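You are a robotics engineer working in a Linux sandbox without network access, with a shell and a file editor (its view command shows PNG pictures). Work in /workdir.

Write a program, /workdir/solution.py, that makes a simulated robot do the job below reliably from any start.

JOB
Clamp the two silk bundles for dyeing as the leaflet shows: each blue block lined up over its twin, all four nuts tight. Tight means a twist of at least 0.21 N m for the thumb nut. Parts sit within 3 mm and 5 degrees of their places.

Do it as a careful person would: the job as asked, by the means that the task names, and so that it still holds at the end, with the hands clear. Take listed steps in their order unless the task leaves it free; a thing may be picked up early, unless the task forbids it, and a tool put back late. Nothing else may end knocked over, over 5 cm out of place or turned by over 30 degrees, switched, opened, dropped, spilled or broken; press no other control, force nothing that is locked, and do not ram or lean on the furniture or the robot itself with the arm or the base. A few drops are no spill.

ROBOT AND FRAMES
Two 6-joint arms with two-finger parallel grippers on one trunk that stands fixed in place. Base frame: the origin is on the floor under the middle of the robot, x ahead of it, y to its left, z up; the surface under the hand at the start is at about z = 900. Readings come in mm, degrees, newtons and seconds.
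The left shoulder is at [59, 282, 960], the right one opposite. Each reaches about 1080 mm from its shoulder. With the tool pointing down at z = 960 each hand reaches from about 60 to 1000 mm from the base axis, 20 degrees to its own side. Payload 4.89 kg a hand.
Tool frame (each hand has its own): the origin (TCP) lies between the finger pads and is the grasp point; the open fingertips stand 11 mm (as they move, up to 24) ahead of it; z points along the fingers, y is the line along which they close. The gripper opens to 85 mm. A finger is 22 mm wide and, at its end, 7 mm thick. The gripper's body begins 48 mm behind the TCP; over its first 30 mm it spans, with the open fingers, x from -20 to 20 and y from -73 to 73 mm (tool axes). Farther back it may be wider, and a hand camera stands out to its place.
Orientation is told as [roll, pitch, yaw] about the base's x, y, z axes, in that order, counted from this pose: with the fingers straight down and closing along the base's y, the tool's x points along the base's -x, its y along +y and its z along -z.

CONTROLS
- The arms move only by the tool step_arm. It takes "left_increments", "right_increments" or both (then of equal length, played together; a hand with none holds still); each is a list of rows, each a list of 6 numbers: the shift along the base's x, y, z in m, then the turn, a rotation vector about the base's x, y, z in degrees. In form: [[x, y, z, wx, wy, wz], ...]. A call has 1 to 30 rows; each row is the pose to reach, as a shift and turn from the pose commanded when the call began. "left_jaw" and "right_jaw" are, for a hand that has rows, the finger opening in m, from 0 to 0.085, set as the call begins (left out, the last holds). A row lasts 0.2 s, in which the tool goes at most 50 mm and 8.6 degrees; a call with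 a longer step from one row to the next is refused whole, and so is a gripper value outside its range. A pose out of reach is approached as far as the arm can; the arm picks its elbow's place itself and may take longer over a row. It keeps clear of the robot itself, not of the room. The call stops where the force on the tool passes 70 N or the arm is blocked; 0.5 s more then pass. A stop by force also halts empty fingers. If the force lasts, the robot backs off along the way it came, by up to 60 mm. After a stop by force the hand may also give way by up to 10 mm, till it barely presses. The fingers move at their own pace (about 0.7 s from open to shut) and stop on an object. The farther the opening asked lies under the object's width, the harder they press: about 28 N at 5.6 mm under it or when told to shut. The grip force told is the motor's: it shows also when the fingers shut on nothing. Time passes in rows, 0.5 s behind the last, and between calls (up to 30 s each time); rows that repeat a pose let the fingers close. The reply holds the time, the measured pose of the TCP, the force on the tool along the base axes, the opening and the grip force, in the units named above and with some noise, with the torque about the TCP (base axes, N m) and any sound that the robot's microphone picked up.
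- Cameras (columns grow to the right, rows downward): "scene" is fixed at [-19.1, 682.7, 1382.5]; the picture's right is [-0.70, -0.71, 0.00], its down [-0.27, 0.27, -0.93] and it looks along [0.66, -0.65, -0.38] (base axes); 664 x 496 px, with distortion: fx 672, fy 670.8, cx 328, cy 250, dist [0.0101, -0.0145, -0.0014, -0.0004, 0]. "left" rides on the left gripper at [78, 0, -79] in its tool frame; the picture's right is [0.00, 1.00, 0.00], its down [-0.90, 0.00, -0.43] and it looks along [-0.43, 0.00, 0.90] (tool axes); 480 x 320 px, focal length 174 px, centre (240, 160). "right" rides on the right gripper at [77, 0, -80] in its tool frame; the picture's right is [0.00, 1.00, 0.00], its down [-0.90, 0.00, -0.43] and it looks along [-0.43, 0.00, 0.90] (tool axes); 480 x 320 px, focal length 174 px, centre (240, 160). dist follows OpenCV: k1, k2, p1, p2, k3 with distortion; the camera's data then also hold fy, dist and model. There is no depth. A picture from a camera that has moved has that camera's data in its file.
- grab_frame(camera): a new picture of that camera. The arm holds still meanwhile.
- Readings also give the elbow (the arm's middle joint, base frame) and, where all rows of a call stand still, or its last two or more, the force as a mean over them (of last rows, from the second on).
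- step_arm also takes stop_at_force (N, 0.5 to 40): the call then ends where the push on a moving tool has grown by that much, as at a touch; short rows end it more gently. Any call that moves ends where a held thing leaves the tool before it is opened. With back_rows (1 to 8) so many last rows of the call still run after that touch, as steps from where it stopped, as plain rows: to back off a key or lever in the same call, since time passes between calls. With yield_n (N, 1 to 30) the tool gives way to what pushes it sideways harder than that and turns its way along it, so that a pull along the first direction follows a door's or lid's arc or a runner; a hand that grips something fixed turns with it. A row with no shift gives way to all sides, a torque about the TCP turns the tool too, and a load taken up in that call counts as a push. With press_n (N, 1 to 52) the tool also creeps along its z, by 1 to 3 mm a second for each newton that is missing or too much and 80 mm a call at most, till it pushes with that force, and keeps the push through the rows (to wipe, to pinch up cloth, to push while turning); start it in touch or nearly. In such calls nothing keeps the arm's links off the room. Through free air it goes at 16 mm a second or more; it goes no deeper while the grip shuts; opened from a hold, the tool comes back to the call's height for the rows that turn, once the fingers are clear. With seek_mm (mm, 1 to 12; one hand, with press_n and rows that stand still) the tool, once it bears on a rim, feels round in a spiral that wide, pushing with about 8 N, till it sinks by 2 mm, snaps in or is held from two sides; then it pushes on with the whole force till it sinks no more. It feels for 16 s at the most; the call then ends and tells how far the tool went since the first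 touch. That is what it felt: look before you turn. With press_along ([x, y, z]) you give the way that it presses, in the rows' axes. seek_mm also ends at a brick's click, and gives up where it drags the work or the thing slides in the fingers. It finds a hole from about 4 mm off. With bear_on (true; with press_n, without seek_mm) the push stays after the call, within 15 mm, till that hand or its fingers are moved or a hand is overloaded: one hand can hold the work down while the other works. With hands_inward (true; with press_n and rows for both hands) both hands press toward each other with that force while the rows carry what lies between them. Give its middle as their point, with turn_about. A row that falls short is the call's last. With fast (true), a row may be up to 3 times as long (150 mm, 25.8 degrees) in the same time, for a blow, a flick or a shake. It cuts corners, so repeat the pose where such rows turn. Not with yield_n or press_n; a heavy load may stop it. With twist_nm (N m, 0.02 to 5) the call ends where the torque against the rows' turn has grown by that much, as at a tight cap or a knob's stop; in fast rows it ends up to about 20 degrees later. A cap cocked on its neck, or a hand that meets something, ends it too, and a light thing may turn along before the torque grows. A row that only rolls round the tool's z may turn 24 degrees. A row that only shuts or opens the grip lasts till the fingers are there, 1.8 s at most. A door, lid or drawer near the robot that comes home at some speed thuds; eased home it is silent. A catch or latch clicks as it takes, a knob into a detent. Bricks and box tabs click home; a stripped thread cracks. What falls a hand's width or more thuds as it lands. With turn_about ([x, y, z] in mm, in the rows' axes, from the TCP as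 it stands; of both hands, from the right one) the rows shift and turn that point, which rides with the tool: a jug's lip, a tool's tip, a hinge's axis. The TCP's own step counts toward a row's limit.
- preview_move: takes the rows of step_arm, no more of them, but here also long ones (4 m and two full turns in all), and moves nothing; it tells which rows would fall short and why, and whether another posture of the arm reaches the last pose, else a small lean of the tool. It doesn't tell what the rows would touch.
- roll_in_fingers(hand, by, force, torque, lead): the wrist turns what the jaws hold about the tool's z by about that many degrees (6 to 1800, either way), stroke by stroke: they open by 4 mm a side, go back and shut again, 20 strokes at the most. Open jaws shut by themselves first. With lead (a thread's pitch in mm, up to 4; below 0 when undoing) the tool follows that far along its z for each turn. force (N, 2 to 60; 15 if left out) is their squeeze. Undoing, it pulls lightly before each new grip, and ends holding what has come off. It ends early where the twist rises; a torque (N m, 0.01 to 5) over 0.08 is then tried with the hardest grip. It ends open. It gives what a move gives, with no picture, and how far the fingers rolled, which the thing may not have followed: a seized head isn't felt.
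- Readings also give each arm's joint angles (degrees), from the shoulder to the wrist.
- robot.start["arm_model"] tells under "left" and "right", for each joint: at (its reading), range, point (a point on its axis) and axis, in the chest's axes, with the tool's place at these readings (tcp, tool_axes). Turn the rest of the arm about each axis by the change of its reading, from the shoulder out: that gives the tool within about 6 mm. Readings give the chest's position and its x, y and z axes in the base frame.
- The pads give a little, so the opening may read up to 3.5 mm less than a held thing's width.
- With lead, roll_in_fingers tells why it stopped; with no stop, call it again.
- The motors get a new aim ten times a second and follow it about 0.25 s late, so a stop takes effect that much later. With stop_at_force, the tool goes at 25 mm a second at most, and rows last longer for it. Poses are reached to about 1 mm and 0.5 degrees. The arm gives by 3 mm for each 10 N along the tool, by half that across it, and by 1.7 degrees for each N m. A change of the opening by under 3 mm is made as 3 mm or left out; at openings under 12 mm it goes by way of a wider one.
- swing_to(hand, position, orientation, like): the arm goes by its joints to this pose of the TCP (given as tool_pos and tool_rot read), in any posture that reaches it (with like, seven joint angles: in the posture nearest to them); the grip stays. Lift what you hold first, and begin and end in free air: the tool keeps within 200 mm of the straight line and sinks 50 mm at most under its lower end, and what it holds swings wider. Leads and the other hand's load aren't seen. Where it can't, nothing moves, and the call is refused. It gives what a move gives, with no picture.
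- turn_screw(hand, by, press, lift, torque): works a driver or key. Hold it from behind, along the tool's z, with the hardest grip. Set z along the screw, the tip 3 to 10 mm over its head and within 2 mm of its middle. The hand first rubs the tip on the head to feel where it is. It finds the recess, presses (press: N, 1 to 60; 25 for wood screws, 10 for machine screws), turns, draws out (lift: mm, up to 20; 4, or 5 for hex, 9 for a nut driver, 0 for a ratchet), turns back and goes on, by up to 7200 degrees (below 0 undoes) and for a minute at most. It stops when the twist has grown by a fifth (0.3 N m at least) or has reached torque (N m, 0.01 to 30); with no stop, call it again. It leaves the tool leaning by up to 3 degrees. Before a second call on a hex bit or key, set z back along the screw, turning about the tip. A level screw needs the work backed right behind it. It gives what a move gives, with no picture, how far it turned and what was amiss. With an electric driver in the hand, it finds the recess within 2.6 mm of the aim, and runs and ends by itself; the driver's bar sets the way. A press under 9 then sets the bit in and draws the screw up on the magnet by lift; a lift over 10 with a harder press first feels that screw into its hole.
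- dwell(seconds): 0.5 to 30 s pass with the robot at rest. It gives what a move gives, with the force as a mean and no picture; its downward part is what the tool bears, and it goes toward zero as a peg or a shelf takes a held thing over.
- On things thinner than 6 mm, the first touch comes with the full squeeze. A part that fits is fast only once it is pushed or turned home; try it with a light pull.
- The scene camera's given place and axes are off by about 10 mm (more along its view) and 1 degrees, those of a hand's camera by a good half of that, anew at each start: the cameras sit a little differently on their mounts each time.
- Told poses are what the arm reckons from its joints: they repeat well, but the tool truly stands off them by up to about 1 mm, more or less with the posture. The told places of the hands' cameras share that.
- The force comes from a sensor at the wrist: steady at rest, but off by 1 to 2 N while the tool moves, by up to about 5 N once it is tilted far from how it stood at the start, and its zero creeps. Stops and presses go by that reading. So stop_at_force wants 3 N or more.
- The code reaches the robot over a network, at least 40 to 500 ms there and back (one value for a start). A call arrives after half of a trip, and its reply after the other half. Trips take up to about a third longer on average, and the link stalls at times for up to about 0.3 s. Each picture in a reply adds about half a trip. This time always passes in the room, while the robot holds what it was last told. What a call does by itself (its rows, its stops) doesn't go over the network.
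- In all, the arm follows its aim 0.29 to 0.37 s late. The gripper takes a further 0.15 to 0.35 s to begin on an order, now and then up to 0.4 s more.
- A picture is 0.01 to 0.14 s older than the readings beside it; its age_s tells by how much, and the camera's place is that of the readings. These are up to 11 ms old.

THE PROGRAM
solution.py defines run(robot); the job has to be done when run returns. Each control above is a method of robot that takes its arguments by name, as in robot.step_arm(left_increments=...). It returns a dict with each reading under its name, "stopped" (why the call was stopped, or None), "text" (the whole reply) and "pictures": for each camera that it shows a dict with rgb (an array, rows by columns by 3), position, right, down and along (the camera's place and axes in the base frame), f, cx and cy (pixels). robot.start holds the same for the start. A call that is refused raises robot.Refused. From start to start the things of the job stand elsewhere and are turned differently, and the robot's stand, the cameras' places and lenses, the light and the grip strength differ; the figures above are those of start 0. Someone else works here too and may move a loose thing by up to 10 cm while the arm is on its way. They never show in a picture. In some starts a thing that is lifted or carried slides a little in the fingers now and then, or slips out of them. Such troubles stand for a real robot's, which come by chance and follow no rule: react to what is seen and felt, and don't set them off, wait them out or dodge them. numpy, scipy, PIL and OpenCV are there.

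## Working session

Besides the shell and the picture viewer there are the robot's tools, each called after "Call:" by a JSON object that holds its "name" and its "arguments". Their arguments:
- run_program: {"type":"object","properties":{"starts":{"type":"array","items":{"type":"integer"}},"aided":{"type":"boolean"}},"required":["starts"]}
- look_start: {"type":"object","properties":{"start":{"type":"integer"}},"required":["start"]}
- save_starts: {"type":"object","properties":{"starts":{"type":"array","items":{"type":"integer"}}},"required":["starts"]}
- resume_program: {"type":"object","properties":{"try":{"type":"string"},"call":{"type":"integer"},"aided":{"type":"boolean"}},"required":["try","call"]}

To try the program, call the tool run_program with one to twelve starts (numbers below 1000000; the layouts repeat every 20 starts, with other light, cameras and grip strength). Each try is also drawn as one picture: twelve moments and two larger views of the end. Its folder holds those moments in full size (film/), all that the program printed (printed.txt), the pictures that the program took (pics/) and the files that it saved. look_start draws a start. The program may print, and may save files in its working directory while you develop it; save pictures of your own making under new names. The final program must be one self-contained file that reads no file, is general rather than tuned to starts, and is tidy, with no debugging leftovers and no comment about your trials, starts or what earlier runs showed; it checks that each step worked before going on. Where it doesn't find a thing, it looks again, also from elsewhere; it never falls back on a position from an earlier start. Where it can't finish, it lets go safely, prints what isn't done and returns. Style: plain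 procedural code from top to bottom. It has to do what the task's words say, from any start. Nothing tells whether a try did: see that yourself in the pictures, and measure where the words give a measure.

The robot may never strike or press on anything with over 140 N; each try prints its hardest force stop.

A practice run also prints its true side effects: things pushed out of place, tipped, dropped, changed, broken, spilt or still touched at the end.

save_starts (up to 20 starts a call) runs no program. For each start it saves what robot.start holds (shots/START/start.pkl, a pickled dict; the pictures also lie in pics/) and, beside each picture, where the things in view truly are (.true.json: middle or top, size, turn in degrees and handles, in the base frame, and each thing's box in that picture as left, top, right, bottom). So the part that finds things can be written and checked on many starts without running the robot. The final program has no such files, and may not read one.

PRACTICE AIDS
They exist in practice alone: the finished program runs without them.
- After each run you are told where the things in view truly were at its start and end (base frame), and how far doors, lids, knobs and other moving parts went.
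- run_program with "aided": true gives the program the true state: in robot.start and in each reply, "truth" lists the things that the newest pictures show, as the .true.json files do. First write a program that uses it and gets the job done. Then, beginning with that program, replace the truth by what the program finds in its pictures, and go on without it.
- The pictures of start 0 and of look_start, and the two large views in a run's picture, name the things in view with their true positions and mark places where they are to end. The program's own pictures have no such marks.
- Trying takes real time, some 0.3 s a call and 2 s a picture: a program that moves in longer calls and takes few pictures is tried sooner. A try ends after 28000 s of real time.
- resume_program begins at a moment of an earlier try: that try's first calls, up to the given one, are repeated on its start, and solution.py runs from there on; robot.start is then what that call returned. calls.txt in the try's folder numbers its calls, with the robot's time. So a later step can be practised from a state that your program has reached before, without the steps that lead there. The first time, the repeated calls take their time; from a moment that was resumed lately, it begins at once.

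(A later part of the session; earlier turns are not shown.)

```bash
cd /workdir && cat > /tmp/m.py <<'EOF'
import numpy as np
# start: base yaw, white(x,y,yaw), round(x,y), yellow(x,y,yaw), square(x,y,yaw), bars, nuts
D={
301:(-90,(653,55,-90),(653,55),(654,-115,-90),(653,-116,180),[(654,54),(654,-115)],[(654,5),(654,-65),(654,105),(654,-165)]),
306:(-89,(567,167,91),(566,169),(570,-2,91),(569,-2,2),[(566,168),(570,-1)],[(565,219),(567,119),(568,49),(571,-51)]),
309:(-89,(614,55,91),(614,56),(616,-115,-90),(615,-115,-89),[(613,56),(616,-114)],[(614,5),(613,105),(616,-165),(615,-65)]),
314:(87,(578,-63,88),(578,-64),(585,105,-93),(585,105,-2),[(585,105),(578,-65)],[(583,56),(588,156),(575,-114),(580,-14)]),
304:(-91,(654,53,89),(655,53),(651,-116,90),(652,-117,89),[(655,53),(652,-116)],[(654,103),(652,-167),(653,-67),(653,3)]),
310:(-87,(567,17,-86),(567,16),(577,-153,-87),(577,-153,3),[(567,17),(578,-152)],[(574,-103),(570,-33),(564,67),(580,-203)]),
300:(-90,(604,154,-90),(605,154),(604,-15,-90),(603,-15,-90),[(604,156),(604,-16)],[(603,205),(603,105),(604,35),(604,-65)]),
305:(-89,(546,-5,-89),(547,-8),(550,-176,-89),(551,-176,-89),[(546,-7),(549,-176)],[(548,-57),(546,43),(549,-127),(551,-227)]),
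312:(-92,(547,44,-92),(547,45),(540,-124,-92),(540,-125,88),[(548,45),(541,-125)],[(543,-75),(545,-5),(550,95),(539,-175)]),
315:(-91,(573,159,-90),(573,159),(570,-11,-91),(570,-10,180),[(572,159),(570,-11)],[(573,208),(571,108),(570,38),(569,-62)]),
318:(-90,(652,154,-89),(652,154),(654,-17,90),(654,-16,90),[(651,154),(653,-16)],[(652,204),(652,104),(652,-66),(652,34)]),
319:(-90,(653,103,90),(652,105),(651,-64,89),(651,-65,-1),[(653,104),(651,-65)],[(653,155),(652,55),(651,-15),(651,-115)]),
}
w=lambda a,p:abs((a+p/2)%p-p/2)
for s,(yaw,wh,ro,ye,sq,bars,nuts) in D.items():
    u=np.array([np.cos(np.radians(yaw)),np.sin(np.radians(yaw))]); N=np.array(sorted(nuts,key=lambda n:np.dot(n,u)),float)
    a,b=N[:2].mean(0),N[2:].mean(0); B=sorted(bars,key=lambda n:np.dot(n,u))
    d=[np.linalg.norm(np.array(p[:2])-q) for p,q in ((wh,a),(ro,a),(ye,b),(sq,b),(B[0],a),(B[1],b))]
    print(s,np.round(d,1),'max %.1f'%max(d),'turn',max(w(wh[2]-yaw,180),w(ye[2]-yaw,180),w(sq[2]-yaw,90)))
EOF
python /tmp/m.py; awk '{ $1=""; $2=""; print}' runs/034_start319/calls.txt | sort | uniq -c | sort -rn | head; ls runs/034_start319/pics | head -4; for d in runs/033_* runs/034_*; do echo -n "$(basename $d):$(grep -c grab_frame $d/calls.txt) "; done; echo; cat runs/034_start319/pics/$(ls runs/034_start319/pics | grep json | sed -n 30p) | head -c 700
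```

```text
301 [1.  1.  0.  1.4 1.  0. ] max 1.4 turn 0.0
306 [2.2 0.  1.1 1.1 1.  0.5] max 2.2 turn 1.0
309 [0.5 1.1 0.5 0.5 1.1 1.1] max 1.1 turn 1.0
314 [1.1 0.5 1.1 1.1 1.1 1.1] max 1.1 turn 1.0
304 [0.5 1.5 1.8 0.5 1.5 1.1] max 1.8 turn 1.0
310 [0.  1.  0.  0.  0.  1.4] max 1.4 turn 1.0
300 [1.4 2.2 0.  1.  1.4 1. ] max 2.2 turn 0.0
305 [2.2 1.  1.  1.4 1.  1.4] max 2.2 turn 0.0
312 [1.1 0.5 1.4 1.  0.5 0. ] max 1.4 turn 0.0
315 [1.4 1.4 1.1 2.1 1.  1.1] max 2.1 turn 1.0
318 [0.  0.  2.2 2.  1.  1. ] max 2.2 turn 1.0
319 [2.1 0.5 1.  0.  1.1 0. ] max 2.1 turn 1.0
    554   s step_arm
    104   s grab_frame
      9   s roll_in_fingers
000_left.json
000_left.png
000_right.json
000_right.png
033_start301:85 033_start304:80 033_start306:94 033_start309:80 033_start310:90 033_start314:80 034_start300:88 034_start305:80 034_start312:88 034_start315:88 034_start318:80 034_start319:104 
{"position": [580.7, 404.6, 1105.5], "right": [0.8681, 0.4963, -0.0006], "down": [0.4489, -0.7848, 0.4273], "along": [0.2116, -0.3712, -0.9041], "f": 173.5, "cx": 240.0, "cy": 160.0, "age_s": 0.017}
```

View /workdir/runs/034_start319/film.png

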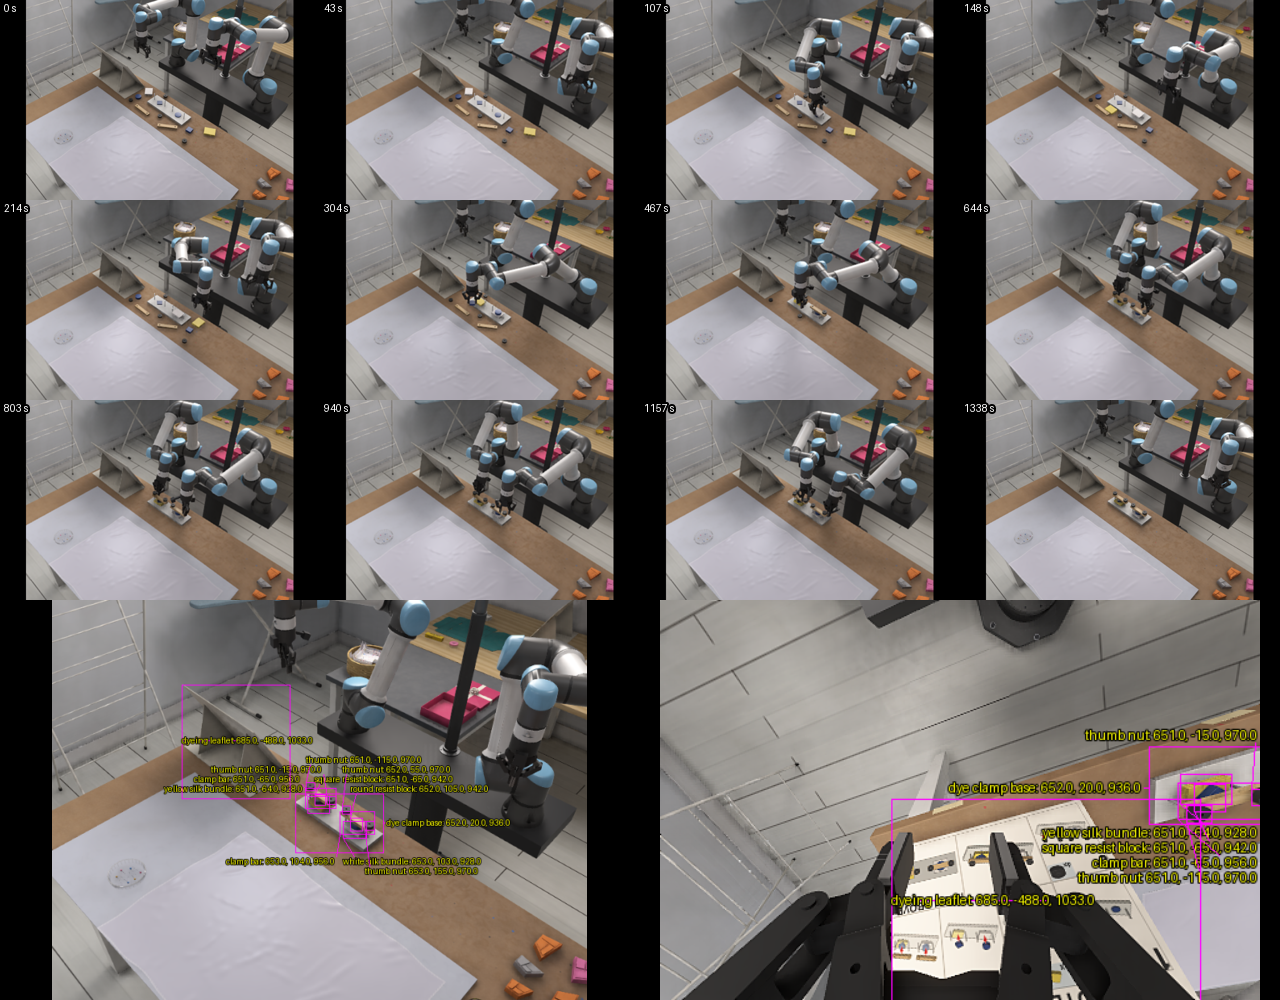

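```bash
cd /workdir && cat > /tmp/m.py <<'EOF'
import glob,json,cv2,numpy as np,os
rows=[]
for d in sorted(glob.glob('runs/033_*')+glob.glob('runs/034_*')):
    fs=sorted(f for f in glob.glob(d+'/pics/*.json') if not os.path.basename(f).startswith('000') and 'true' not in f)
    P=[json.load(open(f))['position'] for f in fs]; z=np.array([p[2] for p in P])
    ev=[i for i in range(21,len(fs)-6) if z[i]>1270 and z[i-1]<1180]
    print(d,len(fs),'re-search at',ev)
    for i in ev:
        ims=[cv2.resize(cv2.imread(fs[j].replace('.json','.png')),(360,240)) for j in (i-2,i-1,i+1,i+2,i+4)]
        cv2.putText(ims[0],d[-3:]+' #%d'%i,(5,22),0,0.7,(0,0,255),2); rows.append(np.hstack(ims))
cv2.imwrite('v/a.png',np.vstack(rows))
EOF
python /tmp/m.py
```

```text
runs/033_start301 85 re-search at []
runs/033_start304 80 re-search at []
runs/033_start306 94 re-search at [58]
runs/033_start309 80 re-search at []
runs/033_start310 90 re-search at []
runs/033_start314 80 re-search at []
runs/034_start300 88 re-search at [40]
runs/034_start305 80 re-search at []
runs/034_start312 88 re-search at [28]
runs/034_start315 88 re-search at [46]
runs/034_start318 80 re-search at []
runs/034_start319 104 re-search at [29]
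```

View /workdir/v/a.png

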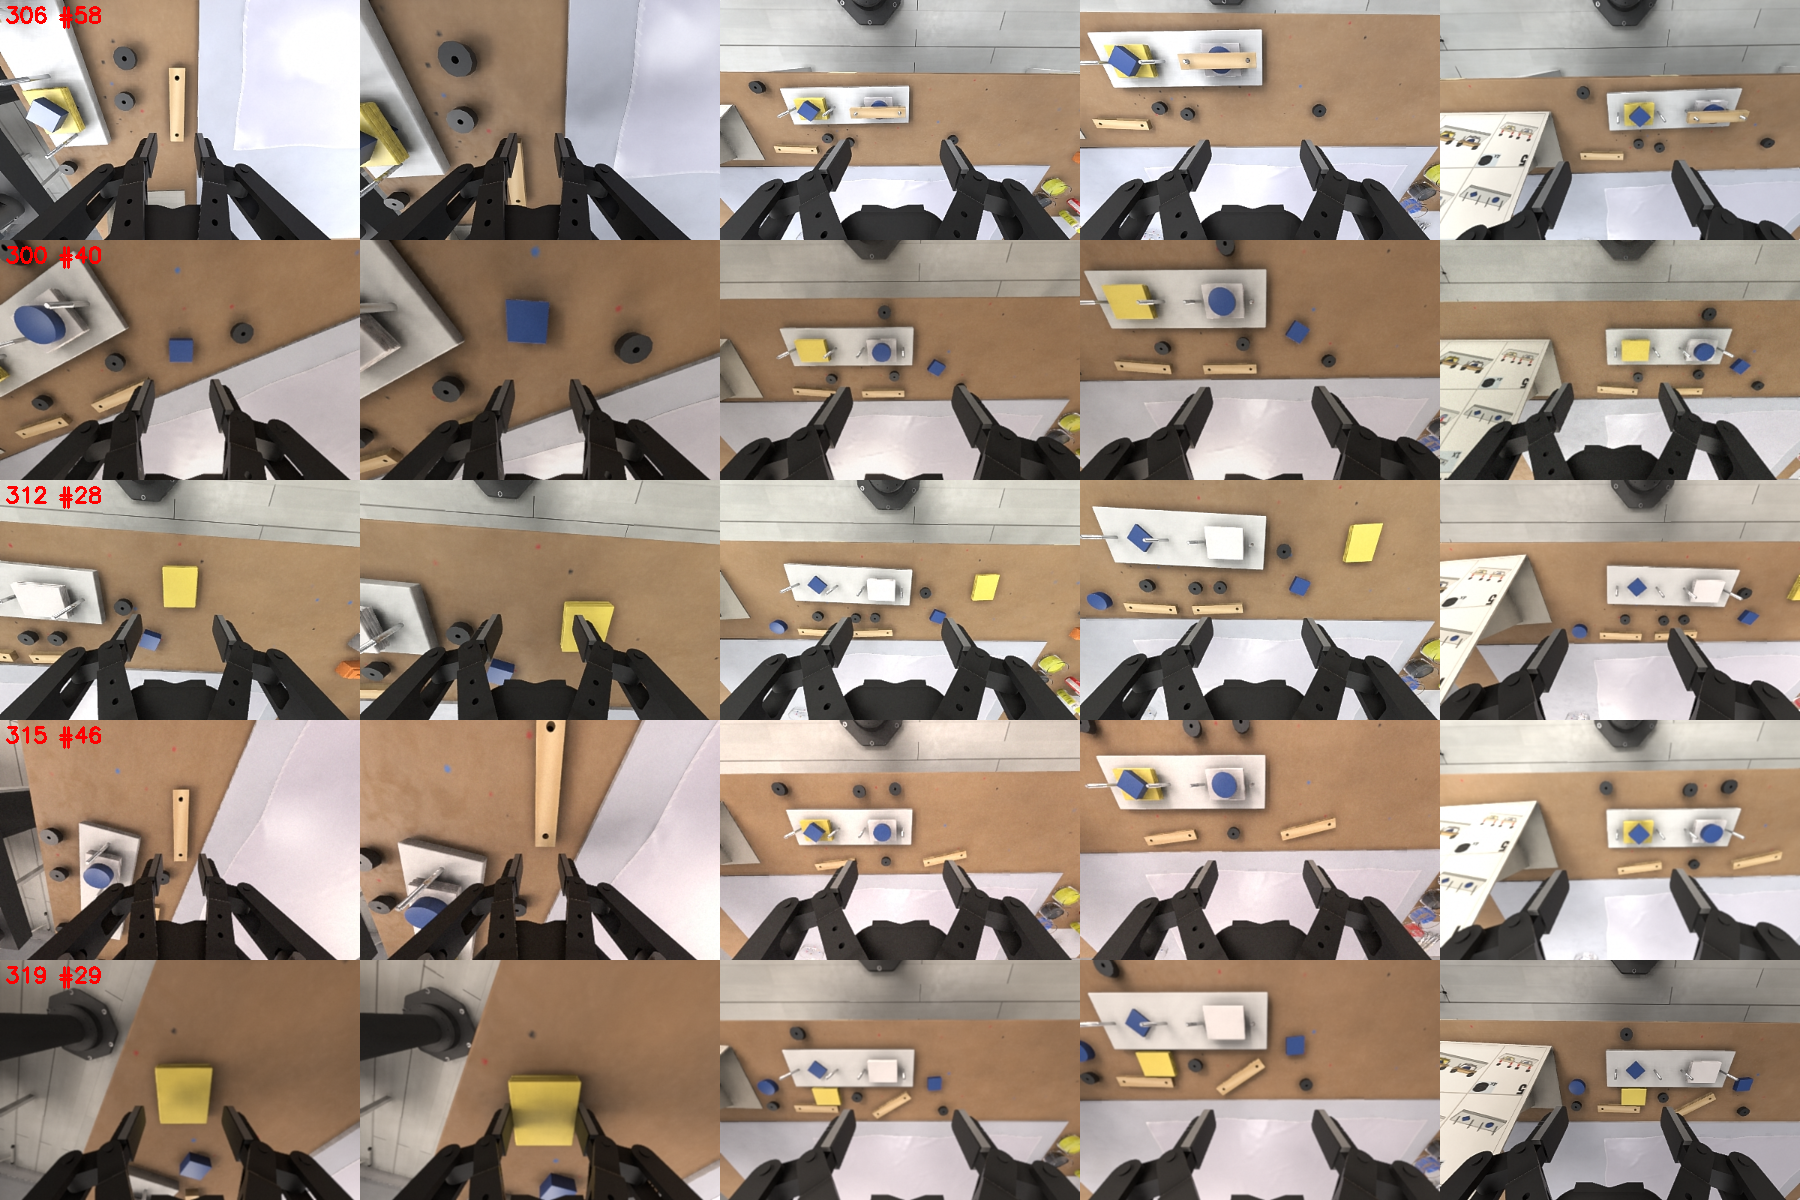

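```bash
cd /workdir && cmp solution.py runs/034_start319/solution.py && cmp solution.py runs/033_start301/solution.py && echo "same file as in the last twelve tries" && grep -nE "pickle|truth|\bopen\(|log\(|import " solution.py
```

```text
same file as in the last twelve tries
8:import cv2
9:import numpy as np
10:from scipy.spatial.transform import Rotation
```

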